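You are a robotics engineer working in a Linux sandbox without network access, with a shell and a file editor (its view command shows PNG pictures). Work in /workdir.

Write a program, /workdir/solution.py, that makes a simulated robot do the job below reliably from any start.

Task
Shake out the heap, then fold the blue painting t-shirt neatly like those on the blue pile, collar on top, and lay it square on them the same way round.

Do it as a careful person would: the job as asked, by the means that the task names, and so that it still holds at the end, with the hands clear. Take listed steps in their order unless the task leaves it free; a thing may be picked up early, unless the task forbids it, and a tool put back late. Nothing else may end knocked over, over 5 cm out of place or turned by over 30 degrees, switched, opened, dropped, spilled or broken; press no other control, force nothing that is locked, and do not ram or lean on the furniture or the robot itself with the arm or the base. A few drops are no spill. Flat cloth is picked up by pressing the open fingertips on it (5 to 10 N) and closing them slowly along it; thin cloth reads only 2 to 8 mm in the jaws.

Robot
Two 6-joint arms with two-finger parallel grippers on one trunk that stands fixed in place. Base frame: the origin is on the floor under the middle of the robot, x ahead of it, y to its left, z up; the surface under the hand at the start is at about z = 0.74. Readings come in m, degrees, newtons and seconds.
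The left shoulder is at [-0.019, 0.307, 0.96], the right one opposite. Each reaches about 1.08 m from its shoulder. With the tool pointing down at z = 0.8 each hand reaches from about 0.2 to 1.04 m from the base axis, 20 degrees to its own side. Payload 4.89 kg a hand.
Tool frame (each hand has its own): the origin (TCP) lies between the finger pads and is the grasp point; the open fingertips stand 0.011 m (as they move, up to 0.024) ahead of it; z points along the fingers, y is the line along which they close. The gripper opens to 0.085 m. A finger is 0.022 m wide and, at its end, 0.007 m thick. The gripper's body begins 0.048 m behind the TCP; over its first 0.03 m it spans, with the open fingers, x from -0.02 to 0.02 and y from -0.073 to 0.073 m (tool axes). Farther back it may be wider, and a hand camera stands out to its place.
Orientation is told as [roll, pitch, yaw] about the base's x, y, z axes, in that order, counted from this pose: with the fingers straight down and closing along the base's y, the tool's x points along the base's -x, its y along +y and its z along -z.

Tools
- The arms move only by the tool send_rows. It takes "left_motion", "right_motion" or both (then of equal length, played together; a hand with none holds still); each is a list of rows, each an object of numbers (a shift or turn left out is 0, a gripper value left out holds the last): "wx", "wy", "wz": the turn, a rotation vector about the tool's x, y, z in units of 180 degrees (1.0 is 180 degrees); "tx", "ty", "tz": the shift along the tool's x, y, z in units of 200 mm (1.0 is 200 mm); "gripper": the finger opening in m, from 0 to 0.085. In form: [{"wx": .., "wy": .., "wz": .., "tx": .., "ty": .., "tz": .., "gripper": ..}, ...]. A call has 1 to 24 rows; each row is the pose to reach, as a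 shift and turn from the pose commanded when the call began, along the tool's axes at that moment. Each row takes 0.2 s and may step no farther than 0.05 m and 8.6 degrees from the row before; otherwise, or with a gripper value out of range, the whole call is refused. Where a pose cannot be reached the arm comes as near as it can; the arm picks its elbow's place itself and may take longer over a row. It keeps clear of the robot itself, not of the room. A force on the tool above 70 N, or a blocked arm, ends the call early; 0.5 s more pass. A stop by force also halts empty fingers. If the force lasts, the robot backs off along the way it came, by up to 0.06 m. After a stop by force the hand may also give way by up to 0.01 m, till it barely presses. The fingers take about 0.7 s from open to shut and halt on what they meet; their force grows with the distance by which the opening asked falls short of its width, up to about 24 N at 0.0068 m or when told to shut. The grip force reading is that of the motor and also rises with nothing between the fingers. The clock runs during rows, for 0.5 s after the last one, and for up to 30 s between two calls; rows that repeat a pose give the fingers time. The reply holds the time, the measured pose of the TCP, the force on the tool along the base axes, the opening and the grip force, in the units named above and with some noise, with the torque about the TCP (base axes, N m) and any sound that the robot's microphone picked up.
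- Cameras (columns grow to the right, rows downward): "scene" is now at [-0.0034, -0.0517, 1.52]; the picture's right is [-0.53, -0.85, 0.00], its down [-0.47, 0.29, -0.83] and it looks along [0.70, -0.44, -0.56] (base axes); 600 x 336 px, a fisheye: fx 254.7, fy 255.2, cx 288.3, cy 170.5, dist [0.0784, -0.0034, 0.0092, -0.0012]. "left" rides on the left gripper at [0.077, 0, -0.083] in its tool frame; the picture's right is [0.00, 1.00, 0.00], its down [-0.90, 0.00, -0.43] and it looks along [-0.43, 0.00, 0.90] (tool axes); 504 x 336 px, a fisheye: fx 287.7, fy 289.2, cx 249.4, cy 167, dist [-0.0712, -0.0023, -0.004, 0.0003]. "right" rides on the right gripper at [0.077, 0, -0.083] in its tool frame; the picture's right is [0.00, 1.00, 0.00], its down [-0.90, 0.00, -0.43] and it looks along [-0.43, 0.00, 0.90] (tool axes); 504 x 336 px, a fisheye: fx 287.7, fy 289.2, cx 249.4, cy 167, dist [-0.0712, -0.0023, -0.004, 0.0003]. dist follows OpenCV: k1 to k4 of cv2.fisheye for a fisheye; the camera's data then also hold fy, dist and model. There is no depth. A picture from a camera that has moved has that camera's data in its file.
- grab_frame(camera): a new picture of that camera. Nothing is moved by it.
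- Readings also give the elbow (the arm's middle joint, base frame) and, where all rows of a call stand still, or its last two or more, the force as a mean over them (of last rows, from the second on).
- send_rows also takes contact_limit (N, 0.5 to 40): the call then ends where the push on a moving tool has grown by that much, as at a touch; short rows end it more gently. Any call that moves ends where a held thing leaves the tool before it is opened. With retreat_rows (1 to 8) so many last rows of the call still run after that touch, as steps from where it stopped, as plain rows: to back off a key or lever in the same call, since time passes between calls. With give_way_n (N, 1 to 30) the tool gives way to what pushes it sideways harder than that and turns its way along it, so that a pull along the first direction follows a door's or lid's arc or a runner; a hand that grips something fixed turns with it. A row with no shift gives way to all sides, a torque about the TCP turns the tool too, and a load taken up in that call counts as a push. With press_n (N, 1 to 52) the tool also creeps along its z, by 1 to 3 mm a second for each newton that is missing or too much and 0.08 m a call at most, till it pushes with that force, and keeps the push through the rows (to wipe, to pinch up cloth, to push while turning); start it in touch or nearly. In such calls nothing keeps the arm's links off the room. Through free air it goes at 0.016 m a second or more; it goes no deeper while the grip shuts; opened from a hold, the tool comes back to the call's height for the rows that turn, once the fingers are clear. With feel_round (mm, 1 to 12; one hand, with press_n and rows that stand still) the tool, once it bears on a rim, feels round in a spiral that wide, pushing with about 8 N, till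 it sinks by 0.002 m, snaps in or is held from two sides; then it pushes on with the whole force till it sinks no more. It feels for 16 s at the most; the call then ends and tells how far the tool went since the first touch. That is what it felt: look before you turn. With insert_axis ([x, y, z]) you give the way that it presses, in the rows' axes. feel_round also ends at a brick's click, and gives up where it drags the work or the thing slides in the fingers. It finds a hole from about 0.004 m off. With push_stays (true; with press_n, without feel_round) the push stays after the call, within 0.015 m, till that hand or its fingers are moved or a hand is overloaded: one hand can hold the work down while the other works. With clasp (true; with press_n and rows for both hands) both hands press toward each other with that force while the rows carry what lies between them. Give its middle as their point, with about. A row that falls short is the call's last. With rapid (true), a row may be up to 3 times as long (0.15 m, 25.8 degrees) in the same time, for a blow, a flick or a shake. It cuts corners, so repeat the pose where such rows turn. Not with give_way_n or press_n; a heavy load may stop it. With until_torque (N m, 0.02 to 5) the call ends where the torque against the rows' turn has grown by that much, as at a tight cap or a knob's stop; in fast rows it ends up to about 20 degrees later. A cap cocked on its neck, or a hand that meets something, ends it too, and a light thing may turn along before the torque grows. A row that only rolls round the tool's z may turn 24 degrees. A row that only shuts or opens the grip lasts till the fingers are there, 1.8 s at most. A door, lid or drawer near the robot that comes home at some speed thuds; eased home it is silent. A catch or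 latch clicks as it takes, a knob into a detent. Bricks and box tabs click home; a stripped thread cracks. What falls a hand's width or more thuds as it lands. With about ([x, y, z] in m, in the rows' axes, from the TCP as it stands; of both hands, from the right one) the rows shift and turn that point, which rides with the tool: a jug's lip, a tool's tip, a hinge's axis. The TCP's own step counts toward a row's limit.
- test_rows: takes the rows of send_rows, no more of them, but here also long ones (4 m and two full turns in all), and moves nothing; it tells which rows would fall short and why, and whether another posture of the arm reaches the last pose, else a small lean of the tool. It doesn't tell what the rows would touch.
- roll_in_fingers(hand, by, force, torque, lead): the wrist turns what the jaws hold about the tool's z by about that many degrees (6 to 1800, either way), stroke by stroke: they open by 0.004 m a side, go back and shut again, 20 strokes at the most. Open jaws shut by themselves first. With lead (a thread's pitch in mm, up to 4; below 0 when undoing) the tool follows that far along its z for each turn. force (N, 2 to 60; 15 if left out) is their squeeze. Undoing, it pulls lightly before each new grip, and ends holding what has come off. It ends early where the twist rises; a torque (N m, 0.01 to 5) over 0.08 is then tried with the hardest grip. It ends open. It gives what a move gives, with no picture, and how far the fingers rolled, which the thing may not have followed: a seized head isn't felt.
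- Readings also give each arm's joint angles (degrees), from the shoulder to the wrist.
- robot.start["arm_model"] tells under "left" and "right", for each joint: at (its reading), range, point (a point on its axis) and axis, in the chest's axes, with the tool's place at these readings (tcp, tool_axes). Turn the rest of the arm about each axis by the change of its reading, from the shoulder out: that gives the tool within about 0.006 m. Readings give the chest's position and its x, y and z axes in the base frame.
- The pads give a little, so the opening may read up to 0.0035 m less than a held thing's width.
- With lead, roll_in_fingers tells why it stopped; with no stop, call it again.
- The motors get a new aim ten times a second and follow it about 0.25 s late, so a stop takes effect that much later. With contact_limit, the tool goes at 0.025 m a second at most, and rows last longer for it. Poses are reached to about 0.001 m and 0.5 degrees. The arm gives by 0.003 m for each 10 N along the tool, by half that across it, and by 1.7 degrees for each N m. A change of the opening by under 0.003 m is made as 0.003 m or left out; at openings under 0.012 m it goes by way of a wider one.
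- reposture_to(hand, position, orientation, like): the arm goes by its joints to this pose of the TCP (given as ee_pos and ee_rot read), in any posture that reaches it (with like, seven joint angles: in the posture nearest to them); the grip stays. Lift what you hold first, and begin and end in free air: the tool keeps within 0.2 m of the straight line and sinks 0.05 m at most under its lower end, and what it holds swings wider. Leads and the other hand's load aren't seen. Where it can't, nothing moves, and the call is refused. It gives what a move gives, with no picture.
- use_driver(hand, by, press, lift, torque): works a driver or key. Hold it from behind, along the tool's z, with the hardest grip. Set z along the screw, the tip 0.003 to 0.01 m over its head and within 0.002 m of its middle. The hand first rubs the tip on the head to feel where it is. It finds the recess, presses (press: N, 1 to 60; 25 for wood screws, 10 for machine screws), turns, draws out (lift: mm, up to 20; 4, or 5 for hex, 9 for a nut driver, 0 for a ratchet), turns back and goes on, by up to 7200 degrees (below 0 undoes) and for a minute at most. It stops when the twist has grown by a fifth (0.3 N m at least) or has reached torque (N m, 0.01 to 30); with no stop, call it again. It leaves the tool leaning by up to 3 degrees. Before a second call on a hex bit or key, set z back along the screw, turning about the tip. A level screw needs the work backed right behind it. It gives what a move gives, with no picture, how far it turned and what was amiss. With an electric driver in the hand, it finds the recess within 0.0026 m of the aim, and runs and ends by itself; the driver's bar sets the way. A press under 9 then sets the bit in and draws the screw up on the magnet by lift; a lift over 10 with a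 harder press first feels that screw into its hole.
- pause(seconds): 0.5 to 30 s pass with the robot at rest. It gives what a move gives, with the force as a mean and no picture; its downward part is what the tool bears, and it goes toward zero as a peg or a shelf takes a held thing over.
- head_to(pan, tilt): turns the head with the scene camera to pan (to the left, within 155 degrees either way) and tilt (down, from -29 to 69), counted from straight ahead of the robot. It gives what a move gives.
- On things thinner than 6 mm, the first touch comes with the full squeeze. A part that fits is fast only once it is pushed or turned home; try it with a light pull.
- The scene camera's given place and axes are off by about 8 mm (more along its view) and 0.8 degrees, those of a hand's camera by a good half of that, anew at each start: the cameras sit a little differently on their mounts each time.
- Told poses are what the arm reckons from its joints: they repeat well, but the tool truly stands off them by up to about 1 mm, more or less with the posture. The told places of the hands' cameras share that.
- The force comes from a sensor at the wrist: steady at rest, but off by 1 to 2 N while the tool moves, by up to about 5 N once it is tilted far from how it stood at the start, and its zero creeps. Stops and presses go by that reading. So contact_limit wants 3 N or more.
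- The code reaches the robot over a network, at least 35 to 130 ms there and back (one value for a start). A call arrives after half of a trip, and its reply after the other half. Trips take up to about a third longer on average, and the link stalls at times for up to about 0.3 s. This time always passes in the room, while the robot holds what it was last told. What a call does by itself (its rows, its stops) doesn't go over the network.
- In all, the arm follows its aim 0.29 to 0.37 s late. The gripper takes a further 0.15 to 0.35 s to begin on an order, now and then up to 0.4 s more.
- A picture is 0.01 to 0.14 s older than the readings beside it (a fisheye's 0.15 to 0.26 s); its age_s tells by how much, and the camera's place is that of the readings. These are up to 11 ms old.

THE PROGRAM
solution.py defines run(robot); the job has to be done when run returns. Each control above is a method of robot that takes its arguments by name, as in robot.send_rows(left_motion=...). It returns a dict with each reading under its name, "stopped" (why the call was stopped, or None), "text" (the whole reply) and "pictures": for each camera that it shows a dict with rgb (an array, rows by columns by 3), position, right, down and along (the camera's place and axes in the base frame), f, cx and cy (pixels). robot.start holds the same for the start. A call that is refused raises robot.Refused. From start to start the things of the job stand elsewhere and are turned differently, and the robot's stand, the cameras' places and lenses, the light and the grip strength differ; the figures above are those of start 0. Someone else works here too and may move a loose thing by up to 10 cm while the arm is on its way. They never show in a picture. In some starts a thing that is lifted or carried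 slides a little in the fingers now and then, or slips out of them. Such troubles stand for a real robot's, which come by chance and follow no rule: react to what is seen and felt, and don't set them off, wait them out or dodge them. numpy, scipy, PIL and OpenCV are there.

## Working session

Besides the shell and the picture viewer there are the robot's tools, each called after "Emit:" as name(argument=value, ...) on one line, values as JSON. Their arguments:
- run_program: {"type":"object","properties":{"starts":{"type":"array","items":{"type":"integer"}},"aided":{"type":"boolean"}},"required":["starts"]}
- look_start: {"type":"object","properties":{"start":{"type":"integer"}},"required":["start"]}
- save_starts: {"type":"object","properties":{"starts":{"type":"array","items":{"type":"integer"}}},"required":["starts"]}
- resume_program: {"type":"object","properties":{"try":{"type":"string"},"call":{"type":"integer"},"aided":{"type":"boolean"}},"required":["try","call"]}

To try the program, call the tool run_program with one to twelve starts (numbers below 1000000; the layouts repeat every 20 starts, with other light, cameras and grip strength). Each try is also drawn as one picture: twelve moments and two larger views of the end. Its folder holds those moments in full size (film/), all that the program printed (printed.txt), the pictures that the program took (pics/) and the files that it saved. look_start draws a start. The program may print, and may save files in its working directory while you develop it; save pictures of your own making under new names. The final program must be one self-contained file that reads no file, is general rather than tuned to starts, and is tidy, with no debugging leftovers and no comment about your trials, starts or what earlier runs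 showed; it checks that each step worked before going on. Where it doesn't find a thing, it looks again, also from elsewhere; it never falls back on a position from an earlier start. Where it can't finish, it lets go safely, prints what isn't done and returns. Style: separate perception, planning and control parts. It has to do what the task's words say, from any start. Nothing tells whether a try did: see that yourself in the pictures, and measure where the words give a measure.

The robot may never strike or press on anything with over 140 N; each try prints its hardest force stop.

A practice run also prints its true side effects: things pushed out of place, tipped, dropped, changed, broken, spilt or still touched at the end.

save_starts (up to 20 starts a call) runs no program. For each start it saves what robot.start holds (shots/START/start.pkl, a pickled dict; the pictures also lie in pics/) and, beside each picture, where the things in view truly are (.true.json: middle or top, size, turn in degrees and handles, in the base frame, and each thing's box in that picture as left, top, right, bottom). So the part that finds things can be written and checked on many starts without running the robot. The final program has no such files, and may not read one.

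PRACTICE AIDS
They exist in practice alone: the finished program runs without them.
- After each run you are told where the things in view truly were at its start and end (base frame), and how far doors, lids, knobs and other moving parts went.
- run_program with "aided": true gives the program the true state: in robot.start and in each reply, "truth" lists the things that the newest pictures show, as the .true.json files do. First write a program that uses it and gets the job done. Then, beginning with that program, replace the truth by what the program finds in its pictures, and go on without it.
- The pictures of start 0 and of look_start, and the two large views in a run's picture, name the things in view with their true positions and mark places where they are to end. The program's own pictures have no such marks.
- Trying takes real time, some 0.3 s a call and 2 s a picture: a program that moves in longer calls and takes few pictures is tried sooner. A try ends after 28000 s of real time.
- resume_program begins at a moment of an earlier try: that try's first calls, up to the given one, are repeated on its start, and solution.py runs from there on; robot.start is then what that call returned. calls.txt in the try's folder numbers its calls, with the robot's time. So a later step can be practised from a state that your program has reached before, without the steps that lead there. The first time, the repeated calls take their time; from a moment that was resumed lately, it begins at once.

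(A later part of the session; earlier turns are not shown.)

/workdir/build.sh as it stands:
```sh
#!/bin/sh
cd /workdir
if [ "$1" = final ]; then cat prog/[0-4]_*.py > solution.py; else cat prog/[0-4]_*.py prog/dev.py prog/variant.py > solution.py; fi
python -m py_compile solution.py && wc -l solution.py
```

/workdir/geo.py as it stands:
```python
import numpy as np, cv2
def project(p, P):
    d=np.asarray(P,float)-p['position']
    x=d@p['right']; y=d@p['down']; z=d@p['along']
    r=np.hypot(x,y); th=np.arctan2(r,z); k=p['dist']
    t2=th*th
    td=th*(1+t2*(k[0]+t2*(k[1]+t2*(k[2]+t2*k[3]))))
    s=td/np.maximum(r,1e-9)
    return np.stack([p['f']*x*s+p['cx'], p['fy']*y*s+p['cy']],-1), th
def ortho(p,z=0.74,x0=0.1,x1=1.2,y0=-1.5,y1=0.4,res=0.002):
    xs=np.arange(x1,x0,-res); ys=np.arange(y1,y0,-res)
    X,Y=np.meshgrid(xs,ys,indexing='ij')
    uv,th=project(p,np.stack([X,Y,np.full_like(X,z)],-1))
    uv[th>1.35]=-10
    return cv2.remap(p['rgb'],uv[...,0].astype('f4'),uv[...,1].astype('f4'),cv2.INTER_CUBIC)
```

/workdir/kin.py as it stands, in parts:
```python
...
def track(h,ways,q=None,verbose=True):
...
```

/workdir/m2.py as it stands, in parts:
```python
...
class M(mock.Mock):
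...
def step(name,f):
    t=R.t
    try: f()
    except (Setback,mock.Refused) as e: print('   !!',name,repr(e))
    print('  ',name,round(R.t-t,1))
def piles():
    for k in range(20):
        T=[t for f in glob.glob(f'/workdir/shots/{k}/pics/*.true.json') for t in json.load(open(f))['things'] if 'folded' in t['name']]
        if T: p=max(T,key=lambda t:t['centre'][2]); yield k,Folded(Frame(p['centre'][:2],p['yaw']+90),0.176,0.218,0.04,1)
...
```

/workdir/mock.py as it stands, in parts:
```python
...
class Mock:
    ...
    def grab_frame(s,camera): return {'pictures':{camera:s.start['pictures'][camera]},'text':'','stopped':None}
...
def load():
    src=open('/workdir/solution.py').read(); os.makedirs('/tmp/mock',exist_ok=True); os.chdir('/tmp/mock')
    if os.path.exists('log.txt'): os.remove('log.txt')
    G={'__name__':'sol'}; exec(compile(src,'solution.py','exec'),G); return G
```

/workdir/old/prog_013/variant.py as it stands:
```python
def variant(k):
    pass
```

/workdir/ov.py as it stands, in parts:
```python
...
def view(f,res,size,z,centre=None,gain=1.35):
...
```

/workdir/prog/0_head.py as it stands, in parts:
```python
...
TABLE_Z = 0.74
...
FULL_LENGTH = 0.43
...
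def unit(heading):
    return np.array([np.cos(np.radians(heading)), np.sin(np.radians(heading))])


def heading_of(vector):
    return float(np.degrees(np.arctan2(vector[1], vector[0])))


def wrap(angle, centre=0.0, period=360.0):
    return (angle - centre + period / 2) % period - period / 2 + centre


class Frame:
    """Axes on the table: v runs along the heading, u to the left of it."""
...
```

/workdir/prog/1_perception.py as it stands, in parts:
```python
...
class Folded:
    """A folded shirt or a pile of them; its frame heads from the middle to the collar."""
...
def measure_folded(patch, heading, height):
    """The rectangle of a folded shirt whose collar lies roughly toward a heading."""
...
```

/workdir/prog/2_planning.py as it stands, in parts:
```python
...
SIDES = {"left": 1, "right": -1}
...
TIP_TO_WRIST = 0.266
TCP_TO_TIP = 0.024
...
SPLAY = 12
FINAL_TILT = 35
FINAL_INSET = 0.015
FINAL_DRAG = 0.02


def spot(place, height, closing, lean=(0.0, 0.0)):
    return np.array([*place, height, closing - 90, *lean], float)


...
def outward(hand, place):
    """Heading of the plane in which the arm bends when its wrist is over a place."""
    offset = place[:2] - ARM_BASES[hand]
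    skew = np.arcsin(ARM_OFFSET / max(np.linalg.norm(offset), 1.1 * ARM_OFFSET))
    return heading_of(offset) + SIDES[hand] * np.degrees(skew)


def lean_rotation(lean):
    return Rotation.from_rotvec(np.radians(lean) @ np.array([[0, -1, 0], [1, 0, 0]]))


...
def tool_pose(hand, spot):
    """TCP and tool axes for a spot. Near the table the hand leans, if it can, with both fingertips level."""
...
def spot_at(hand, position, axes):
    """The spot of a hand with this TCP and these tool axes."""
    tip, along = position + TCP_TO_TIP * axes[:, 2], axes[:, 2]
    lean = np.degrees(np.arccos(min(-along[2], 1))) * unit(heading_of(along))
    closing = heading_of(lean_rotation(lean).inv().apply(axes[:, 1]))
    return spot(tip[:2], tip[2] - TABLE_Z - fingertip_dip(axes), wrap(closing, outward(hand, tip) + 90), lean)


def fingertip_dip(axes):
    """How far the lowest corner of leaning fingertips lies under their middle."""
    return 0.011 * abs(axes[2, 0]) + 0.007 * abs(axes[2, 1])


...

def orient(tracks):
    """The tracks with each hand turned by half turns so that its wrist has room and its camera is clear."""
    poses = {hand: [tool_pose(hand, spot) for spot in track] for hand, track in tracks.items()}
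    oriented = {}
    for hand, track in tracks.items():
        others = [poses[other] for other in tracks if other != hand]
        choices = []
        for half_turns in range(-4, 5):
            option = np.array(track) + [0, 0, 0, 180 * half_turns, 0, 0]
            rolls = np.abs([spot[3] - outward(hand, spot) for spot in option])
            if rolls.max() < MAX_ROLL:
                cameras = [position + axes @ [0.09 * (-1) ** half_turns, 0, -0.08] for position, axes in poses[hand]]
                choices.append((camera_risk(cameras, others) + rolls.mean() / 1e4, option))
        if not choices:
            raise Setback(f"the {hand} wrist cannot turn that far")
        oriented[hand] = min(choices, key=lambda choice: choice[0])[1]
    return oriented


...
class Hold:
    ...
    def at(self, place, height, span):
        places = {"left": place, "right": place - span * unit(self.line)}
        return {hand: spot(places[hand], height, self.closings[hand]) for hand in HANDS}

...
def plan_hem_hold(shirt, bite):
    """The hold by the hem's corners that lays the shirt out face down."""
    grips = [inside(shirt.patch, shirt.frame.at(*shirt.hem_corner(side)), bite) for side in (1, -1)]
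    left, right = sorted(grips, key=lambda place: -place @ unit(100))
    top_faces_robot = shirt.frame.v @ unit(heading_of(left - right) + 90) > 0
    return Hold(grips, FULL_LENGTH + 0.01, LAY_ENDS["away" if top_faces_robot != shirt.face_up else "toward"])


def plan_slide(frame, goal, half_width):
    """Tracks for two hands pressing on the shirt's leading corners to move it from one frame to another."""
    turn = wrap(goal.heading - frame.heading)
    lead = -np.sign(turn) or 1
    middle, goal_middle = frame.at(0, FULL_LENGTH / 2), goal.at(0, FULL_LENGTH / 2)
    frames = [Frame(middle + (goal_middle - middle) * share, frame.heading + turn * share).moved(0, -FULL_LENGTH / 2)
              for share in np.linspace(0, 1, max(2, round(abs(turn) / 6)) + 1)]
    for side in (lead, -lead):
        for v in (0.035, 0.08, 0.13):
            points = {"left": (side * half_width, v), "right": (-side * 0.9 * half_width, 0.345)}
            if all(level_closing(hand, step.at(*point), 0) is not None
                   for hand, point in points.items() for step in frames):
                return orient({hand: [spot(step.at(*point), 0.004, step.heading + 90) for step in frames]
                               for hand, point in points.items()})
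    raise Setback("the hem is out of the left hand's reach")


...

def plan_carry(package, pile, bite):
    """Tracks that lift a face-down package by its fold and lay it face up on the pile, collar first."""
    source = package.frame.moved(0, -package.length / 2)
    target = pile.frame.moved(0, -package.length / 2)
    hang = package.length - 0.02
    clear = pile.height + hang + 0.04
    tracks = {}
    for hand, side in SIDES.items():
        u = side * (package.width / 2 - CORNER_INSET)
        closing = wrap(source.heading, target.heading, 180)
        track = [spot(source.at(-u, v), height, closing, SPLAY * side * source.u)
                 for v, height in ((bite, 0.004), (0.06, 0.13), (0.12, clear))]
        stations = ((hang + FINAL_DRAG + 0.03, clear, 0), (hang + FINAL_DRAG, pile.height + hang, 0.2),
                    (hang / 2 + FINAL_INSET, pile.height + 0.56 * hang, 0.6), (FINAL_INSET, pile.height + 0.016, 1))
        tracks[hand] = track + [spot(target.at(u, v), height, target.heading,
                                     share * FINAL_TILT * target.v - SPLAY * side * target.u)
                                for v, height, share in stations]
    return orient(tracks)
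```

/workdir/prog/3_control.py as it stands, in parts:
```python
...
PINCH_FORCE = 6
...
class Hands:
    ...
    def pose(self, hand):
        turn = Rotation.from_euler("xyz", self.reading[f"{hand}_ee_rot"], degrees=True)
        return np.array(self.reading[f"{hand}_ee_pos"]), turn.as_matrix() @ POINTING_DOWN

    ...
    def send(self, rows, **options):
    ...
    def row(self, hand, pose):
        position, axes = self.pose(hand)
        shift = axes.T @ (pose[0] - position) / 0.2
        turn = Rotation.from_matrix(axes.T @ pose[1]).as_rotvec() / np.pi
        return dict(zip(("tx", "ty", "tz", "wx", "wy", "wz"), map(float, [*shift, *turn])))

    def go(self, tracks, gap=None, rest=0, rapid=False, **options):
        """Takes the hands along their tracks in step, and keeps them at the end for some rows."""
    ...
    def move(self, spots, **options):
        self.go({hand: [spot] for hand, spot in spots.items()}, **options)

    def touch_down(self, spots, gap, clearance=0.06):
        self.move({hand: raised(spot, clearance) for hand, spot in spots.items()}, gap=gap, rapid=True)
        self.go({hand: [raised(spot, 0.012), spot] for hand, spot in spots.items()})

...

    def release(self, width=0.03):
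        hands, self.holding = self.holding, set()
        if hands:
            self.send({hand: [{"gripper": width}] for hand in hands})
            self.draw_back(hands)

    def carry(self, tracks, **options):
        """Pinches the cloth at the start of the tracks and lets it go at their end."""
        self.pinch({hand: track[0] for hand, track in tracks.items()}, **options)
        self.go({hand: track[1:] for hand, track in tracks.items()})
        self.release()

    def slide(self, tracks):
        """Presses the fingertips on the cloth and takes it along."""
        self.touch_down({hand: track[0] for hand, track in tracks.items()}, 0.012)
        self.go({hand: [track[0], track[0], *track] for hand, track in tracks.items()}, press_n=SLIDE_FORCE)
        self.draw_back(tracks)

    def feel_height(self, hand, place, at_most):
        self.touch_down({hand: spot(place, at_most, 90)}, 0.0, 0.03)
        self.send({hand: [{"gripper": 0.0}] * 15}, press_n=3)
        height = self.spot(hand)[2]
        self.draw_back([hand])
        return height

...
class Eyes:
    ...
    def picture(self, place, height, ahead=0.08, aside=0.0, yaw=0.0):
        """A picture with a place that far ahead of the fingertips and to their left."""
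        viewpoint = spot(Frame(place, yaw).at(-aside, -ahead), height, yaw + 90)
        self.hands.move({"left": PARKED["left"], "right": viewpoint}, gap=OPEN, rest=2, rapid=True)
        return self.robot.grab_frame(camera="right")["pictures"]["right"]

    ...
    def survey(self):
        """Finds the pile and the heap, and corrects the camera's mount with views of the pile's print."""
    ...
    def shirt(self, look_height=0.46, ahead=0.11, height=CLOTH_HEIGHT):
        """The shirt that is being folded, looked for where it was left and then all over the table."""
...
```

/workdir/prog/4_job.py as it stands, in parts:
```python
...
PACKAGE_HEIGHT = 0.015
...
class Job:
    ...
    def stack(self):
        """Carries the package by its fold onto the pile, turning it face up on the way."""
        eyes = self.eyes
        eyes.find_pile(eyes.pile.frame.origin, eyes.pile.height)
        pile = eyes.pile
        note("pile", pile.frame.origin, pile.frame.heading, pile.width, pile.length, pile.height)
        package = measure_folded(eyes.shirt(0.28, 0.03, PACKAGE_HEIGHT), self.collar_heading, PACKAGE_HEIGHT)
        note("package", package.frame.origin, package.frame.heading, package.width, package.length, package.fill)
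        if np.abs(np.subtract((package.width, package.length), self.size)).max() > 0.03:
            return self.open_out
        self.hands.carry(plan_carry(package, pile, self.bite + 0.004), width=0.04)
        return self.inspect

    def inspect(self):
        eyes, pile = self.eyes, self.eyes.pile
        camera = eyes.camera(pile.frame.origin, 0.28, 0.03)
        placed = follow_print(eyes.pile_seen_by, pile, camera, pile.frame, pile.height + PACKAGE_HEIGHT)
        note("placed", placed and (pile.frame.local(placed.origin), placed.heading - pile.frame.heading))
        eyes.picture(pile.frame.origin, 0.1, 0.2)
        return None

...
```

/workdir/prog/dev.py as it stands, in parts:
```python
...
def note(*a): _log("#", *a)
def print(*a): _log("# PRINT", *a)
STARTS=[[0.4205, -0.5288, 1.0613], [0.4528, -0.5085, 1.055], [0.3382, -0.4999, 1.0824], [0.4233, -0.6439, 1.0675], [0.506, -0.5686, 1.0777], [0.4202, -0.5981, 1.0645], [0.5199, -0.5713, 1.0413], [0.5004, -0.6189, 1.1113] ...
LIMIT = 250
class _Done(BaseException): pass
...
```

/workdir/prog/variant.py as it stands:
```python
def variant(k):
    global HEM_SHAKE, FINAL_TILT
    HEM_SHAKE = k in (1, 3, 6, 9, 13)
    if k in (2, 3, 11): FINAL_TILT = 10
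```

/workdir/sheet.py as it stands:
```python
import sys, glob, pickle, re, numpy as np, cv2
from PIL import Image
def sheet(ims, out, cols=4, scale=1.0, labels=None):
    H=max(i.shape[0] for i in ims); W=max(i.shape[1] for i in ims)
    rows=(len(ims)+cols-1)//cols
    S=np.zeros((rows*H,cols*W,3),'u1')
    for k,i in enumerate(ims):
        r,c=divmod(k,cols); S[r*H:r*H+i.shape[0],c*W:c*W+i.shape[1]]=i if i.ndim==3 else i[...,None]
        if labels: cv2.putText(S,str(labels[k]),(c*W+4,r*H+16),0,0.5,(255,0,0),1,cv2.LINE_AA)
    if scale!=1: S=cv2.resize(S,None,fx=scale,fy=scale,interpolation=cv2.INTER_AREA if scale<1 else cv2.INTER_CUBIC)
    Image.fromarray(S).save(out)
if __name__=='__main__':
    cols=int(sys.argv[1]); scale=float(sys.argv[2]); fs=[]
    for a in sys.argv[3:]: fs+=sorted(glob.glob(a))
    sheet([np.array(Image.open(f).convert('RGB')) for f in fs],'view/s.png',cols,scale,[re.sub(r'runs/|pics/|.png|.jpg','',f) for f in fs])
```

```bash
cd /workdir && cp -r prog old/prog_014 && python - <<'E'
import re
p=open('prog/2_planning.py').read()
i=p.index('def plan_carry')
p=p[:i]+'''def plan_carry(package, pile):
    """Tracks that lift a face-down package by the corners of its open end, turn it over and lay it on the pile.

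    Each begins with the place of the open jaws and the place where they have shut.
    """
    skew = np.radians(CORNER_SKEW)
    u = package.width / 2 - CORNER_BITE * np.cos(skew)
    v = package.length / 2 - CORNER_BACK - CORNER_BITE * np.sin(skew)
    hang = package.length / 2 + v
    source = package.frame.moved(0, v - hang, 180)
    target = Frame(pile.frame.at(0, v - hang), wrap(pile.frame.heading, source.heading))
    clear = pile.height + hang + 0.04
    stations = ((source, -hang, 0.012, 0, 40), (source, -0.72 * hang, 0.68 * hang, 45, 56), (source, -0.3 * hang, clear, 80, 62),
                (target, -FINAL_DRAG, clear, 95, 62), (target, 0.1 * hang, pile.height + 0.97 * hang, 100, 62),
                (target, 0.65 * hang, pile.height + 0.7 * hang, 135, 56), (target, hang, pile.height + 0.04, 165, 48),
                (target, hang, pile.height + 0.016, FINAL_ROLL, FINAL_SPLAY))
    tracks = {}
    for hand, side in SIDES.items():
        closing = source.heading + side * (90 + CORNER_SKEW)
        grip, lean = source.at(side * u, -hang), -CORNER_LEAN * unit(closing)
        tracks[hand] = [spot(grip + CORNER_JAWS / 2 * unit(closing), 0.0, closing, lean), spot(grip, 0.0, closing, lean)]
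        for frame, along, height, roll, splay in stations:
            skewed = CORNER_SKEW * (1 - roll / 90)
            tracks[hand].append(spot(frame.at(side * u, along), height, frame.heading + side * (90 + skewed + roll),
                                     -splay * unit(frame.heading + side * (90 + skewed))))
    return orient(tracks)


'''
p=p.replace('''FINAL_TILT = 35
FINAL_INSET = 0.015
FINAL_DRAG = 0.02
''','''CORNER_SKEW = 25
CORNER_BITE = 0.032
CORNER_BACK = 0.04
CORNER_JAWS = 0.06
CORNER_LEAN = 5
FINAL_DRAG = 0.015
FINAL_ROLL = 172
FINAL_SPLAY = 45
''')
p=p.replace('''            rolls = np.abs([spot[3] - outward(hand, spot) for spot in option])
''','''            rolls = np.abs(wrist_rolls + 180 * half_turns)
''').replace('''        choices = []
''','''        wrist_rolls = np.array([wrist_roll(hand, *pose, spot[3]) for pose, spot in zip(poses[hand], track)])
        choices = []
''').replace('''def orient(tracks):''','''def wrist_roll(hand, position, axes, yaw):
    """The angle of the arm's last joint in a pose."""
    out = outward(hand, position + (TCP_TO_TIP - TIP_TO_WRIST) * axes[:, 2])
    zero = np.cross(axes[:, 2], [*unit(out + 90), 0])
    return wrap(heading_of(-zero @ axes), yaw - out)


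def orient(tracks):''')
open('prog/2_planning.py','w').write(p)
c=open('prog/3_control.py').read()
c=c.replace('''    def release(self, width=0.03):''','''    def gather(self, hand, start, end, width):
        """Pins the cloth with the inner finger and sweeps its edge up against it with the outer one."""
        self.touch_down({hand: start}, width)
        self.holding.add(hand)
        position, axes = self.pose(hand)
        shift = np.append(end[:2] - start[:2], 0)
        shares = np.clip(np.arange(-5, 12) / 10, 0, 1)
        self.send({hand: [{**self.row(hand, (position + moved * shift, axes)), "gripper": float(width * (1 - shut))}
                          for moved, shut in zip(shares, shares[1:])]}, press_n=PINCH_FORCE)

    def release(self, width=0.03):''')
c=c.replace('''self.touch_down({hand: spot(place, at_most, 90)}, 0.0, 0.03)
        self.send({hand: [{"gripper": 0.0}] * 15}, press_n=3)''','''self.touch_down({hand: spot(place, at_most, 90)}, 0.012, 0.03)
        self.send({hand: [{"tz": 0.0}] * 20}, press_n=3)''')
open('prog/3_control.py','w').write(c)
j=open('prog/4_job.py').read()
j=j.replace('''        self.hands.carry(plan_carry(package, pile, self.bite + 0.004), width=0.04)
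        return self.inspect
''','''        self.carry_over(plan_carry(package, pile))
        return self.inspect

    def carry_over(self, tracks):
        hands = self.hands
        for hand in ("right", "left"):
            hands.gather(hand, *tracks[hand][:2], CORNER_JAWS)
            hands.move({hand: tracks[hand][2]})
        hands.go({hand: track[3:6] for hand, track in tracks.items()})
        hands.robot.grab_frame(camera="scene")
        hands.go({hand: track[6:] for hand, track in tracks.items()})
        hands.robot.grab_frame(camera="scene")
        hands.release()
''')
j=j.replace("        eyes.picture(pile.frame.origin, 0.1, 0.2)\n","")
open('prog/4_job.py','w').write(j)
open('prog/variant.py','w').write('def variant(k):\n    pass\n')
E
./build.sh; cat > m3.py <<'E'
from m2 import *
import m2
R=M(0); m2.R=R; J=Job(R); H=J.hands; E=J.eyes
for c,hd in (((0.449,-0.458),196.7),((0.44,-0.41),186)):
  pk=Folded(Frame(c,hd),0.184,0.224,0.02,1)
  for k,pile in piles():
    if k not in (0,4,6,8,9,12,17) : continue
    E.picture(pk.frame.origin,0.28,0.03)
    try: tr=plan_carry(pk,pile)
    except Setback as e: print(k,e); continue
    step(f'carry {k} {pile.frame.origin} {pile.frame.heading} {[[round(wrist_roll(h,*tool_pose(h,s),s[3])) for s in (t[0],t[-1])] for h,t in tr.items()]}',lambda:J.carry_over(tr)); print(R.q['left'].round(),R.q['right'].round()); E.picture(pile.frame.origin,0.28,0.03)
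E
python m3.py
```

```text
1065 solution.py
call 6 t 9.4 {'left': array([ 0.35, -0.39,  0.82])} {'close': (np.float64(0.023), 'w1', 'upper', 6)}
call 7 t 11.4 {'left': array([ 0.35, -0.39,  0.76])} {'close': (np.float64(0.019), 'w1', 'upper', 2)}
call 8 t 12.6 {'left': array([ 0.37, -0.41,  0.76])} {'close': (np.float64(0.019), 'w1', 'upper', 0)}
call 9 t 16.4 {'left': array([ 0.36, -0.4 ,  0.77])} {'close': (np.float64(-0.003), 'w3', 'upper', 4)}
call 10 t 18.0 {'left': array([0.59, 0.08, 1.01]), 'right': array([ 0.57, -0.09,  1.01])} {'close': (np.float64(0.012), 'w3', 'upper', 0)}
   carry 0 [ 0.705 -0.018] -7.0 [[-77, -40], [38, -152]] 26.4
[  4.  59.  47.  83.  51. -43.] [ -1.  48.  71. 103.  47. 149.]
call 20 t 40.4 {'left': array([ 0.35, -0.39,  0.82])} {'close': (np.float64(0.023), 'w1', 'upper', 6)}
call 21 t 42.4 {'left': array([ 0.35, -0.39,  0.76])} {'close': (np.float64(0.019), 'w1', 'upper', 2)}
call 22 t 43.6 {'left': array([ 0.37, -0.41,  0.76])} {'close': (np.float64(0.019), 'w1', 'upper', 0)}
call 23 t 47.4 {'left': array([ 0.36, -0.4 ,  0.77])} {'close': (np.float64(-0.003), 'w3', 'upper', 4)}
call 24 t 49.0 {'left': array([0.56, 0.06, 1.01]), 'right': array([ 0.52, -0.11,  1.01])} {'close': (np.float64(0.012), 'w3', 'upper', 0)}
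   carry 4 [ 0.663 -0.058] -15.0 [[-77, -44], [38, -157]] 26.2
[  8.  61.  43.  78.  52. -47.] [ -6.  38.  91. 116.  47. 153.]
call 34 t 71.0 {'left': array([ 0.35, -0.39,  0.82])} {'close': (np.float64(0.023), 'w1', 'upper', 6)}
call 35 t 73.0 {'left': array([ 0.35, -0.39,  0.76])} {'close': (np.float64(0.019), 'w1', 'upper', 2)}
call 36 t 74.2 {'left': array([ 0.37, -0.41,  0.76])} {'close': (np.float64(0.019), 'w1', 'upper', 0)}
call 37 t 78.0 {'left': array([ 0.36, -0.4 ,  0.77])} {'close': (np.float64(-0.003), 'w3', 'upper', 4)}
call 38 t 79.6 {'left': array([ 0.66, -0.04,  1.01]), 'right': array([ 0.67, -0.21,  1.01])} {'close': (np.float64(0.012), 'w3', 'upper', 0)}
   carry 6 [ 0.794 -0.119] 3.0 [[-77, -21], [38, -133]] 26.0
[  8.  73.  23.  85.  46. -24.] [ -6.  72.  21.  65.  53. 131.]
call 48 t 101.8 {'left': array([ 0.35, -0.39,  0.82])} {'close': (np.float64(0.023), 'w1', 'upper', 6)}
call 49 t 103.8 {'left': array([ 0.35, -0.39,  0.76])} {'close': (np.float64(0.019), 'w1', 'upper', 2)}
call 50 t 105.0 {'left': array([ 0.37, -0.41,  0.76])} {'close': (np.float64(0.019), 'w1', 'upper', 0)}
call 51 t 108.8 {'left': array([ 0.36, -0.4 ,  0.77])} {'close': (np.float64(-0.003), 'w3', 'upper', 4)}
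call 52 t 110.4 {'left': array([ 0.63, -0.  ,  1.01]), 'right': array([ 0.68, -0.16,  1.01])} {'close': (np.float64(0.012), 'w3', 'upper', 0)}
   carry 8 [ 0.773 -0.039] 20.0 [[-77, -6], [38, -126]] 26.2
[  2.  50.  71. 120.  45. -10.] [  2.  73.  19.  71.  54. 124.]
call 62 t 132.6 {'left': array([ 0.35, -0.39,  0.82])} {'close': (np.float64(0.023), 'w1', 'upper', 6)}
call 63 t 134.6 {'left': array([ 0.35, -0.39,  0.76])} {'close': (np.float64(0.019), 'w1', 'upper', 2)}
call 64 t 135.8 {'left': array([ 0.37, -0.41,  0.76])} {'close': (np.float64(0.019), 'w1', 'upper', 0)}
call 65 t 139.6 {'left': array([ 0.36, -0.4 ,  0.77])} {'close': (np.float64(-0.003), 'w3', 'upper', 4)}
call 66 t 141.2 {'left': array([ 0.52, -0.01,  1.01]), 'right': array([ 0.55, -0.17,  1.01])} {'close': (np.float64(0.012), 'w3', 'upper', 0)}
   carry 9 [ 0.659 -0.066] 11.0 [[-77, -14], [38, -130]] 25.8
[  5.  43.  84. 120.  45. -18.] [ -1.  53.  59.  81.  55. 127.]
call 76 t 162.6 {'left': array([ 0.35, -0.39,  0.82])} {'close': (np.float64(0.023), 'w1', 'upper', 6)}
call 77 t 164.6 {'left': array([ 0.35, -0.39,  0.76])} {'close': (np.float64(0.019), 'w1', 'upper', 2)}
call 78 t 165.8 {'left': array([ 0.37, -0.41,  0.76])} {'close': (np.float64(0.019), 'w1', 'upper', 0)}
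call 79 t 169.6 {'left': array([ 0.36, -0.4 ,  0.77])} {'close': (np.float64(-0.003), 'w3', 'upper', 4)}
call 80 t 171.2 {'left': array([0.59, 0.08, 1.01]), 'right': array([ 0.53, -0.08,  1.01])} {'close': (np.float64(0.012), 'w3', 'upper', 0)}
   carry 17 [ 0.679 -0.044] -21.0 [[-77, -51], [38, -166]] 26.4
[  9.  71.  22.  63.  55. -53.] [ -5.  37.  95. 125.  45. 162.]
call 84 t 181.2 {'left': array([0.36, 0.24, 1.09]), 'right': array([ 0.65, -0.04,  1.04])} {'right short': (6, np.float64(0.832), array([ 16.,  27.,  78., 106.,  82., 175.]))}
   carry 0 [ 0.705 -0.018] -7.0 [[-90, -40], [24, -152]] 26.4
[  4.  59.  47.  83.  51. -43.] [ -1.  48.  71. 103.  47. 149.]
   carry 4 [ 0.663 -0.058] -15.0 [[-90, -44], [24, -157]] 26.2
[  8.  61.  43.  78.  52. -47.] [ -6.  38.  91. 116.  47. 153.]
   carry 6 [ 0.794 -0.119] 3.0 [[-90, -21], [24, -133]] 26.0
[  8.  73.  23.  85.  46. -24.] [ -6.  72.  21.  65.  53. 131.]
   carry 8 [ 0.773 -0.039] 20.0 [[-90, -6], [24, -126]] 26.4
[  2.  50.  71. 120.  45. -10.] [  2.  73.  19.  71.  54. 124.]
   carry 9 [ 0.659 -0.066] 11.0 [[-90, -14], [24, -130]] 25.8
[  5.  43.  84. 120.  45. -18.] [ -1.  53.  59.  81.  55. 127.]
   carry 17 [ 0.679 -0.044] -21.0 [[-90, -51], [24, -166]] 26.4
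[  9.  71.  22.  63.  55. -53.] [ -5.  37.  95. 125.  45. 162.]
call 168 t 365.4 {'left': array([0.36, 0.24, 1.09]), 'right': array([ 0.65, -0.04,  1.04])} {'right short': (6, np.float64(0.832), array([ 16.,  27.,  78., 106.,  82., 175.]))}
```

```bash
cd /workdir && python - <<'E'
p=open('prog/2_planning.py').read()
p=p.replace('''    closing = heading_of(lean_rotation(lean).inv().apply(axes[:, 1]))
    return spot(tip[:2], tip[2] - TABLE_Z - fingertip_dip(axes), wrap(closing, outward(hand, tip) + 90), lean)
''','''    yaw = heading_of(-lean_rotation(lean).inv().apply(axes[:, 0]))
    roll = wrist_roll(hand, position, axes, yaw)
    return spot(tip[:2], tip[2] - TABLE_Z - fingertip_dip(axes), yaw + 90 + wrap(roll) - roll, lean)
''')
p=p.replace('''def plan_slide(frame, goal, half_width):''','''def plan_slide(frame, goal, half_width, length=FULL_LENGTH):''')
i=p.index('def plan_slide'); k=p.index('def arc')
body=p[i:k]
head,rest=body.split('\n',1)
rest=rest.replace('FULL_LENGTH','length').replace('0.345','length - 0.085')
p=p[:i]+head+'\n'+rest+p[k:]
open('prog/2_planning.py','w').write(p)
open('prog/variant.py','w').write('''def variant(k):
    def do(self):
        self.eyes.survey()
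        note("felt", self.eyes.pile.height, self.eyes.mount)
        self.collar_heading = 196
        package = measure_folded(self.eyes.shirt(0.28, 0.03, PACKAGE_HEIGHT), self.collar_heading, PACKAGE_HEIGHT)
        self.hands.slide(plan_slide(package.frame.moved(0, -0.112), Frame((0.59, -0.4), 184), 0.05, 0.224))
        self.eyes.shirt_place = np.array([0.48, -0.41])
        self.collar_heading = 184
        self.stack()()
    Job.do = do
''')
d=open('prog/dev.py').read().replace("LIMIT = 250","LIMIT = 400")
open('prog/dev.py','w').write(d)
E
./build.sh; sed -i 's/(((0.449,-0.458),196.7),((0.44,-0.41),186))/(((0.44,-0.41),186),)/' m3.py; cat >> m3.py <<'E'
E.picture((0.449,-0.458),0.28,0.03)
step('slide',lambda:H.slide(plan_slide(Frame((0.449,-0.458),196.7).moved(0,-0.112), Frame((0.59, -0.4), 184), 0.05, 0.224)))
E
python m3.py | grep -v "^\["; sed -n 97,104p runs/014_start8/calls.txt | cut -c1-150
```

```text
1075 solution.py
   carry 0 [ 0.705 -0.018] -7.0 [[-90, -40], [24, -152]] 26.4
   carry 4 [ 0.663 -0.058] -15.0 [[-90, -44], [24, -157]] 26.2
   carry 6 [ 0.794 -0.119] 3.0 [[-90, -21], [24, -133]] 26.0
   carry 8 [ 0.773 -0.039] 20.0 [[-90, -6], [24, -126]] 26.4
   carry 9 [ 0.659 -0.066] 11.0 [[-90, -14], [24, -130]] 25.8
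   carry 17 [ 0.679 -0.044] -21.0 [[-90, -51], [24, -166]] 26.4
call 86 t 186.0 {'left': array([ 0.49, -0.49,  0.83]), 'right': array([ 0.41, -0.42,  0.83])} {'close': (np.float64(-0.067), 'w3', 'w3', 8)}
call 87 t 188.4 {'left': array([ 0.49, -0.49,  0.77]), 'right': array([ 0.41, -0.42,  0.77])} {'close': (np.float64(-0.072), 'w3', 'w3', 1)}
call 88 t 189.6 {'left': array([ 0.51, -0.45,  0.77]), 'right': array([ 0.45, -0.36,  0.77])} {'close': (np.float64(-0.087), 'w3', 'w3', 3)}
call 89 t 192.2 {'left': array([ 0.49, -0.44,  0.82]), 'right': array([ 0.45, -0.36,  0.82])} {'close': (np.float64(-0.055), 'w3', 'w2', 1)}
   slide 7.2
97 188.7 s send_rows
98 190.2 s send_rows
99 191.4 s send_rows
100 194.0 s send_rows
101 194.1 s grab_frame
102 196.3 s send_rows
103 196.4 s grab_frame
104 199.2 s send_rows
```

```bash
cd /workdir && python - <<'E'
v=open('prog/variant.py').read()
v=v.replace('''        self.hands.slide(plan_slide(package.frame.moved(0, -0.112), Frame((0.59, -0.4), 184), 0.05, 0.224))
''','''        frames = [package.frame, Frame((0.47, -0.41), 184)]
        self.hands.slide(orient({h: [spot(f.at(*p), 0.008, f.heading) for f in frames] for h, p in (("left", (-0.06, -0.08)), ("right", (0.06, 0.06)))}))
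''')
open('prog/variant.py','w').write(v)
m=open('m3.py').read().split("E.picture((0.449")[0]
m=m.replace("for k,pile in piles():","for k,pile in list(piles())[:1]:")
m+='''E.picture((0.449,-0.458),0.28,0.03)
frames=[Frame((0.449,-0.458),196.7),Frame((0.47, -0.41), 184)]
step('slide',lambda:H.slide(orient({h: [spot(f.at(*p), 0.008, f.heading) for f in frames] for h, p in (("left", (-0.06, -0.08)), ("right", (0.06, 0.06)))})))
'''
open('m4.py','w').write(m)
E
./build.sh; python m4.py
```

```text
1076 solution.py
   carry 0 [ 0.705 -0.018] -7.0 [[-90, -40], [24, -152]] 26.4
[  4.  59.  47.  83.  51. -43.] [ -1.  48.  71. 103.  47. 149.]
   slide 5.6
```

Emit:
resume_program(try="014_start8", call=103, aided=true)

```text
start 8: the program ran to its end; ended at 270 s after 46 calls; force stops 0; side effects: none; picture: runs/015_start8/film.png
truly, at the start (base frame, m): blue painting t-shirt middle [0.592, -0.39, 0.772], its own corners (two of the hem, then the upper outer ends) [[0.671, -0.384, 0.741], [0.599, -0.393, 0.741], [0.543, -0.291, 0.741], [0.647, -0.466, 0.741]], the middle of its top edge [0.508, -0.366, 0.745], 20% lying open; folded blue t-shirt middle [0.773, -0.039, 0.771], turned -70.0 degrees; folded blue t-shirt middle [0.782, -0.03, 0.75], turned -72.0 degrees
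truly, at the end (base frame, m): blue painting t-shirt middle [0.733, -0.036, 0.794], its own corners (two of the hem, then the upper outer ends) [[0.875, -0.009, 0.805], [0.883, -0.015, 0.794], [0.654, -0.082, 0.741], [0.714, -0.053, 0.795]], the middle of its top edge [0.742, 0.036, 0.82], 31% lying open; folded blue t-shirt middle [0.773, -0.039, 0.771], turned -70.0 degrees; folded blue t-shirt middle [0.782, -0.03, 0.75], turned -72.0 degrees
truly, parts that move: light switch rocker turns from -7 (shut) to 7 (open) degrees: 7 at the start, 7 to 7 on the way, 7 at the end; door lever turns from 0 (shut) to 40 (open) degrees: -0 at the start, -0 to -0 on the way, -0 at the end
```

```bash
cd /workdir; grep -v truth runs/015_start8/log.txt | cut -c1-250 | grep -A40 "feel_height" | grep -v "camera/picture\|/picture/\|snap"| head -60;  python - <<'E'
import pickle,glob,numpy as np,cv2
from ov import view
from sheet import sheet
fs=sorted(glob.glob('runs/015_start8/snap_*.pkl')); print(len(fs))
ims=[view(fs[-4],0.001,0.4,0.765)]
for f in fs[-3:-1]:
    p=pickle.load(open(f,'rb'))['pictures']['scene']['rgb']; ims.append(cv2.resize(p[60:260,120:320],(400,400),interpolation=cv2.INTER_CUBIC))
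ims.append(view(fs[-1],0.001,0.4,0.79))
sheet(ims,'view/s.png',4,1,list('abcd'))
E
```

```text
[200.1s/854] c3 survey/feel_height/touch_down/move/go 5 stop: None r: [0.6968, -0.0714, 0.8598] [-0.4, 0.1, -0.1] F[0.2, -0.7, 0.0] g0.0117 0.1
[201.3s/856] c4 survey/feel_height/touch_down/go 2 stop: None r: [0.6966, -0.0713, 0.829] [0.3, -0.3, -0.1] F[0.0, -0.4, 0.0] g0.0117 0.1
[206.1s/860] c5 survey/feel_height 20 stop: None r: [0.6968, -0.0712, 0.8054] [0.3, -0.3, -0.1] F[-0.1, -0.2, 0.5] g0.0117 0.0
[207.2s/863] c6 survey/feel_height/draw_back/move/go 2 stop: None r: [0.6965, -0.0719, 0.855] [0.3, -0.4, -0.1] F[-0.1, 0.1, -0.2] g0.0117 0.0
# felt 0.0413 [-0.0028 0.0031 -0.0061 -0.0058 0.0019 0.0032]
[226.4s/889] c23 slide/touch_down/move/go 6 stop: None l: [0.5036, -0.3772, 0.8305] [0.4, -2.4, -73.3] F[0.4, -0.7, 0.0] g0.0123 0.1 r: [0.405, -0.5344, 0.8324] [0.3, -0.1, 106.4] F[0.3, -0.1, 0.3] g0.0121 0.0
[227.8s/894] c24 slide/touch_down/go 3 stop: None l: [0.5058, -0.3779, 0.7741] [0.0, -1.7, -73.2] F[0.2, -0.9, 2.0] g0.0123 0.1 r: [0.4059, -0.5337, 0.7736] [-0.1, 0.2, 107.0] F[-0.2, 0.0, 3.8] g0.0121 0.1
[229.6s/909] c25 slide/go 5 stop: None l: [0.5445, -0.3454, 0.7727] [0.1, 0.0, -86.0] F[-0.5, -0.9, 4.6] g0.0123 0.0 r: [0.4147, -0.4742, 0.7729] [0.1, 0.3, 94.0] F[-0.4, -1.0, 5.2] g0.0121 0.0
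[230.8s/918] c26 slide/draw_back/move/go 2 stop: None l: [0.5448, -0.3441, 0.82] [0.3, -0.5, -86.1] F[1.5, -0.3, -0.3] g0.0123 0.0 r: [0.4141, -0.4736, 0.8212] [0.2, 0.0, 94.0] F[-0.1, -0.6, -0.7] g0.0121 0.1
# pile [0.7722 -0.0393] 20.6954 0.1760 0.2080 0.0413
# package [0.4706 -0.4087] 183.1798 0.1800 0.2220 0.9694
[237.2s/927] c31 stack/carry_over/gather/touch_down/move 3 stop: None r: [0.4038, -0.503, 0.8259] [4.9, 0.4, -21.9] F[0.2, -0.3, 0.1] g0.0605 0.1
[238.8s/932] c32 stack/carry_over/gather/touch_down/go 3 stop: None r: [0.4052, -0.5025, 0.7648] [4.8, -0.1, -21.9] F[0.0, -0.2, 2.5] g0.0605 0.3
[243.1s/969] c33 stack/carry_over/gather 16 stop: None r: [0.4159, -0.4756, 0.7716] [4.8, -0.5, -21.9] F[-0.5, -1.9, 5.6] g0.0055 3.8
[245.6s/990] c34 stack/carry_over/move/go 5 stop: None r: [0.4105, -0.4867, 0.7734] [40.1, 0.3, -21.6] F[1.2, 0.7, -1.0] g0.0035 24.5
[248.0s/1007] c35 stack/carry_over/gather/touch_down/move 8 stop: None l: [0.3957, -0.3236, 0.8266] [4.6, 0.0, -151.5] F[0.3, -1.1, -0.4] g0.0601 0.1
[249.4s/1019] c36 stack/carry_over/gather/touch_down/go 3 stop: None l: [0.3958, -0.3233, 0.7649] [5.7, -0.2, -152.1] F[-0.2, -0.4, 2.0] g0.0601 0.6
[253.8s/1066] c37 stack/carry_over/gather 16 stop: None l: [0.4098, -0.3493, 0.7703] [5.8, -0.1, -152.1] F[-0.8, 1.3, 5.7] g0.0068 5.2
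[255.5s/1083] c38 stack/carry_over/move/go 5 stop: None l: [0.4023, -0.3366, 0.772] [39.5, -0.1, -151.8] F[-0.6, -1.8, 1.1] g0.0059 3.4
[260.3s/1117] c39 stack/carry_over/go 20 stop: None l: [0.6246, -0.0059, 1.0109] [-9.2, -61.7, -60.2] F[-1.3, -1.6, 0.2] g0.004 23.9 r: [0.6849, -0.1618, 1.0112] [-9.5, 61.7, -79.0] F[1.7, 0.0, -1.6] g0.0035 23.9
[264.0s/1149] c41 stack/carry_over/go 13 stop: None l: [0.8047, 0.0549, 0.8206] [-44.9, -5.7, -7.6] F[0.4, -0.9, 1.0] g0.0035 24.4 r: [0.8563, -0.0886, 0.8224] [-39.8, 12.4, -132.9] F[1.4, -0.5, -0.6] g0.0035 24.2
[265.7s/1163] c43 stack/carry_over/release 1 stop: None l: [0.8047, 0.0548, 0.8206] [-44.9, -5.7, -7.6] F[0.7, -0.7, 0.8] g0.0297 0.0 r: [0.8563, -0.0896, 0.8225] [-39.8, 12.4, -132.9] F[1.3, 0.1, -0.8] g0.0304 0.1
14
```

View /workdir/view/s.png

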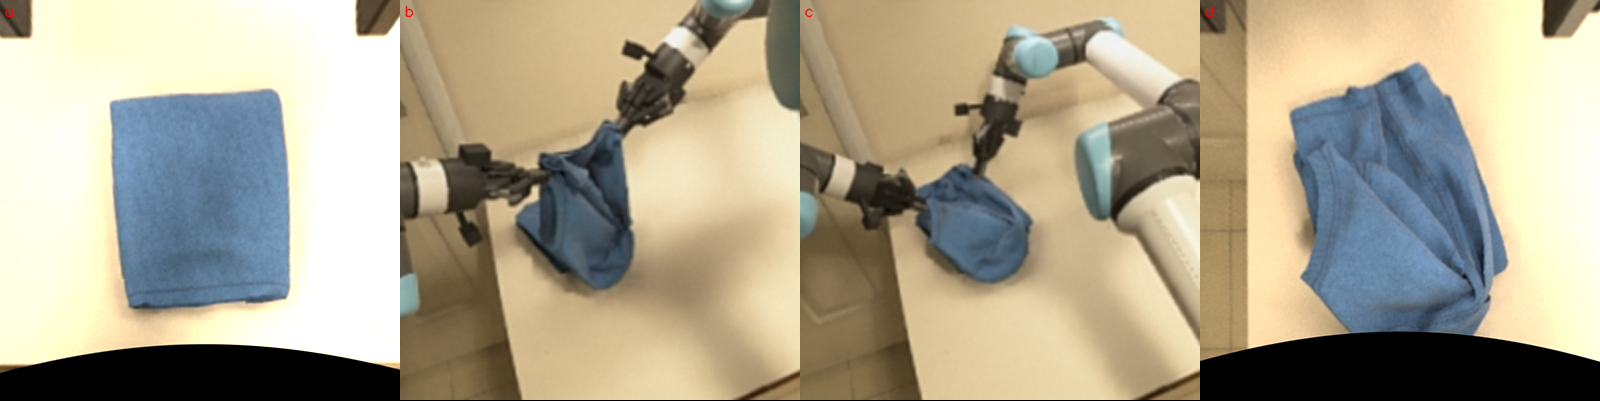

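```bash
cd /workdir && cat > prog/variant.py <<'E'
CORNER_BACK, CORNER_SKEW, CORNER_BITE, CORNER_JAWS, CORNER_LEAN = 0.058, 15, 0.04, 0.066, 13
def variant(k):
    def do(self):
        self.eyes.mount = np.array([-0.0028, 0.0031, -0.0061, -0.0058, 0.0019, 0.0032])
        self.eyes.pile = Folded(Frame((0.7722, -0.0393), 20.7), 0.176, 0.208, 0.0413, 1)
        frames = [Frame((0.452, -0.457), 196.7), Frame((0.47, -0.41), 184)]
        self.hands.slide(orient({h: [spot(f.at(*p), 0.008, f.heading) for f in frames] for h, p in (("left", (-0.06, -0.08)), ("right", (0.06, 0.06)))}))
        self.eyes.shirt_place = np.array([0.48, -0.41])
        self.collar_heading = 184
        self.stack()()
    Job.do = do
E
./build.sh; cat > rv.py <<'E'
import pickle,glob,numpy as np,cv2,sys
from ov import view
from sheet import sheet
ims=[]
for d in sys.argv[1:]:
    fs=sorted(glob.glob(f'runs/{d}/snap_*.pkl'))
    for f in fs[-4:]:
        P=pickle.load(open(f,'rb'))['pictures']
        if 'scene' in P: ims.append(cv2.resize(P['scene']['rgb'][90:230,150:290],(380,380),interpolation=cv2.INTER_CUBIC))
        else: ims.append(view(f,0.001,0.38,0.765 if f==fs[-4] else 0.80))
sheet(ims,'view/s.png',4,1,['']*len(ims))
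E
```

```text
1075 solution.py
```

Emit:
resume_program(try="014_start8", call=103, aided=true)

```text
start 8: the program ran to its end; ended at 241 s after 24 calls; force stops 0; side effects: none; picture: runs/016_start8/film.png
truly, at the start (base frame, m): blue painting t-shirt middle [0.592, -0.39, 0.772], its own corners (two of the hem, then the upper outer ends) [[0.671, -0.384, 0.741], [0.599, -0.393, 0.741], [0.543, -0.291, 0.741], [0.647, -0.466, 0.741]], the middle of its top edge [0.508, -0.366, 0.745], 20% lying open; folded blue t-shirt middle [0.773, -0.039, 0.771], turned -70.0 degrees; folded blue t-shirt middle [0.782, -0.03, 0.75], turned -72.0 degrees
truly, at the end (base frame, m): blue painting t-shirt middle [0.767, -0.036, 0.801], its own corners (two of the hem, then the upper outer ends) [[0.877, 0.002, 0.799], [0.892, -0.024, 0.799], [0.782, -0.105, 0.802], [0.731, -0.045, 0.796]], the middle of its top edge [0.837, -0.018, 0.82], 24% lying open; folded blue t-shirt middle [0.773, -0.039, 0.771], turned -70.0 degrees; folded blue t-shirt middle [0.782, -0.03, 0.75], turned -72.0 degrees
truly, parts that move: light switch rocker turns from -7 (shut) to 7 (open) degrees: 7 at the start, 7 to 7 on the way, 7 at the end; door lever turns from 0 (shut) to 40 (open) degrees: -0 at the start, -0 to -0 on the way, -0 at the end
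```

```bash
cd /workdir; python rv.py 016_start8; grep "gather 1\|#\|release 1" runs/016_start8/log.txt | cut -c1-220; grep truth runs/016_start8/log.txt | tail -1
```

```text
# layout 19
# pile [0.7716 -0.0397] 20.6954 0.1760 0.2060 0.0413
# package [0.4648 -0.4107] 182.8624 0.1800 0.2220 0.9718
[215.7s/99] c11 stack/carry_over/gather 16 stop: None r: [0.4236, -0.4719, 0.7712] [13.1, -0.2, -12.4] F[0.0, -1.6, 5.7] g0.0064 19.7
[225.5s/252] c15 stack/carry_over/gather 16 stop: None l: [0.4184, -0.3554, 0.7697] [13.5, -0.2, -162.1] F[-0.2, -0.1, 4.4] g0.0084 10.2
[237.0s/442] c21 stack/carry_over/release 1 stop: None l: [0.7908, 0.0399, 0.8195] [-45.0, -5.6, 1.6] F[-0.1, -0.7, 1.6] g0.0297 0.1 r: [0.8389, -0.0873, 0.8201] [-44.8, 5.6, -140.0] F[1.4, -0.5, -0.5] g0.0297 0.1
# placed [[0.0175 -0.0167] -6.0000]
   truth [[0.8770 0.0020 0.7990] [0.8920 -0.0240 0.7990] [0.7820 -0.1050 0.8020] [0.7310 -0.0450 0.7960]] neck [0.8370 -0.0180 0.8200] open 0.2400 top 0.8460 c [0.7670 -0.0360 0.8010]
```

View /workdir/view/s.png

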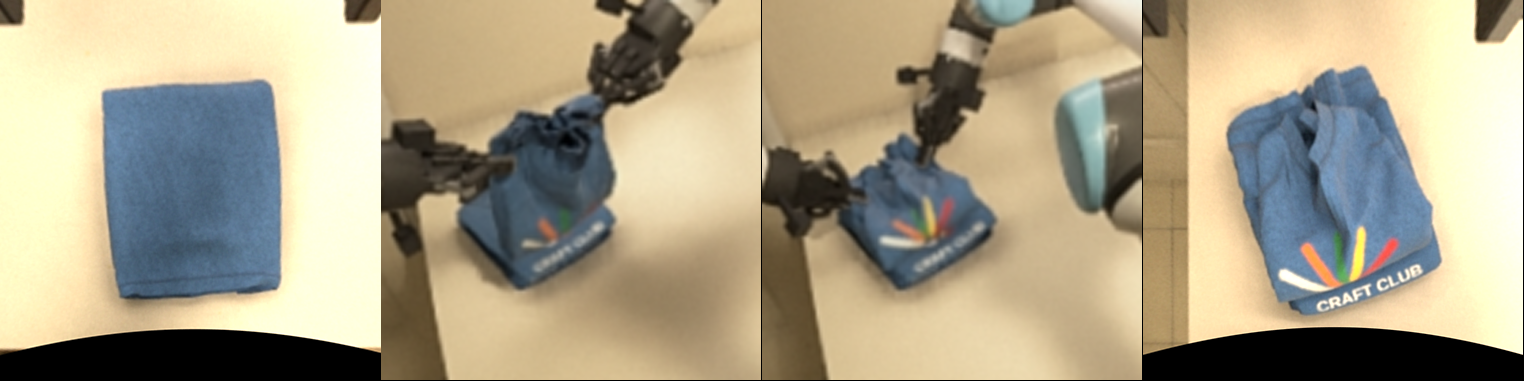

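```bash
cd /workdir && cat geo.py | head -40; python - <<'E'
import pickle,glob,json,numpy as np,cv2
from geo import *; from sheet import sheet
ims=[];L=[]
for k in range(20):
    S=pickle.load(open(f'shots/{k}/start.pkl','rb'))
    T=[t for f in glob.glob(f'shots/{k}/pics/*.true.json') for t in json.load(open(f))['things'] if 'folded' in t['name']]
    if not T: print(k,'no pile'); continue
    p=max(T,key=lambda t:t['centre'][2]); th=np.radians(p['yaw']+90); c=np.array(p['centre'][:2]); v=np.array([np.cos(th),np.sin(th)]); u=np.array([-v[1],v[0]])
    im=np.ascontiguousarray(ortho(S['pictures']['scene'],0.74,0.2,1.1,-0.35,0.3,0.004).astype('u1'))
    pts=[c+a*u+b*v for a,b in ((0.092,0.09),(-0.092,0.09),(-0.092,-0.30),(-0.055,-0.325),(0.055,-0.325),(0.092,-0.30))]
    cv2.polylines(im,[np.array([[(0.3-q[1])/0.004,(1.1-q[0])/0.004] for q in pts]).round().astype('i4')],True,(255,0,0),1)
    ims.append(im); L.append(str(k)); print(k,c,p['yaw']+90,pts[-1].round(3),end='; ')
sheet(ims,'view/s.png',9,1,L)
E
```

```text
import numpy as np, cv2
def project(p, P):
    d=np.asarray(P,float)-p['position']
    x=d@p['right']; y=d@p['down']; z=d@p['along']
    r=np.hypot(x,y); th=np.arctan2(r,z); k=p['dist']
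    t2=th*th
    td=th*(1+t2*(k[0]+t2*(k[1]+t2*(k[2]+t2*k[3]))))
    s=td/np.maximum(r,1e-9)
    return np.stack([p['f']*x*s+p['cx'], p['fy']*y*s+p['cy']],-1), th
def ortho(p,z=0.74,x0=0.1,x1=1.2,y0=-1.5,y1=0.4,res=0.002):
    xs=np.arange(x1,x0,-res); ys=np.arange(y1,y0,-res)
    X,Y=np.meshgrid(xs,ys,indexing='ij')
    uv,th=project(p,np.stack([X,Y,np.full_like(X,z)],-1))
    uv[th>1.35]=-10
    return cv2.remap(p['rgb'],uv[...,0].astype('f4'),uv[...,1].astype('f4'),cv2.INTER_CUBIC)
0 [ 0.705 -0.018] -7.0 [0.418 0.11 ]; 1 [ 0.811 -0.124] 2.0 [ 0.508 -0.043]; 2 no pile
3 [ 0.727 -0.118] 10.0 [ 0.416 -0.079]; 4 [ 0.663 -0.058] -15.0 [0.397 0.109]; 5 no pile
6 [ 0.794 -0.119] 3.0 [ 0.49  -0.043]; 7 no pile
8 [ 0.773 -0.039] 20.0 [ 0.46  -0.055]; 9 [ 0.659 -0.066] 11.0 [ 0.347 -0.033]; 10 [ 0.681 -0.061] -19.0 [0.427 0.124]; 11 [ 0.662 -0.036] -5.0 [0.371 0.082]; 12 no pile
13 [ 0.655 -0.052] -7.0 [0.368 0.076]; 14 [ 0.673 -0.077] 2.0 [0.37  0.004]; 15 [ 0.656 -0.06 ] 16.0 [ 0.342 -0.054]; 16 [ 0.781 -0.004] -1.0 [0.483 0.093]; 17 [ 0.679 -0.044] -21.0 [0.432 0.149]; 18 [ 0.695 -0.127] 11.0 [ 0.383 -0.094]; 19 [ 0.769 -0.134] 14.0 [ 0.456 -0.117]; 
```

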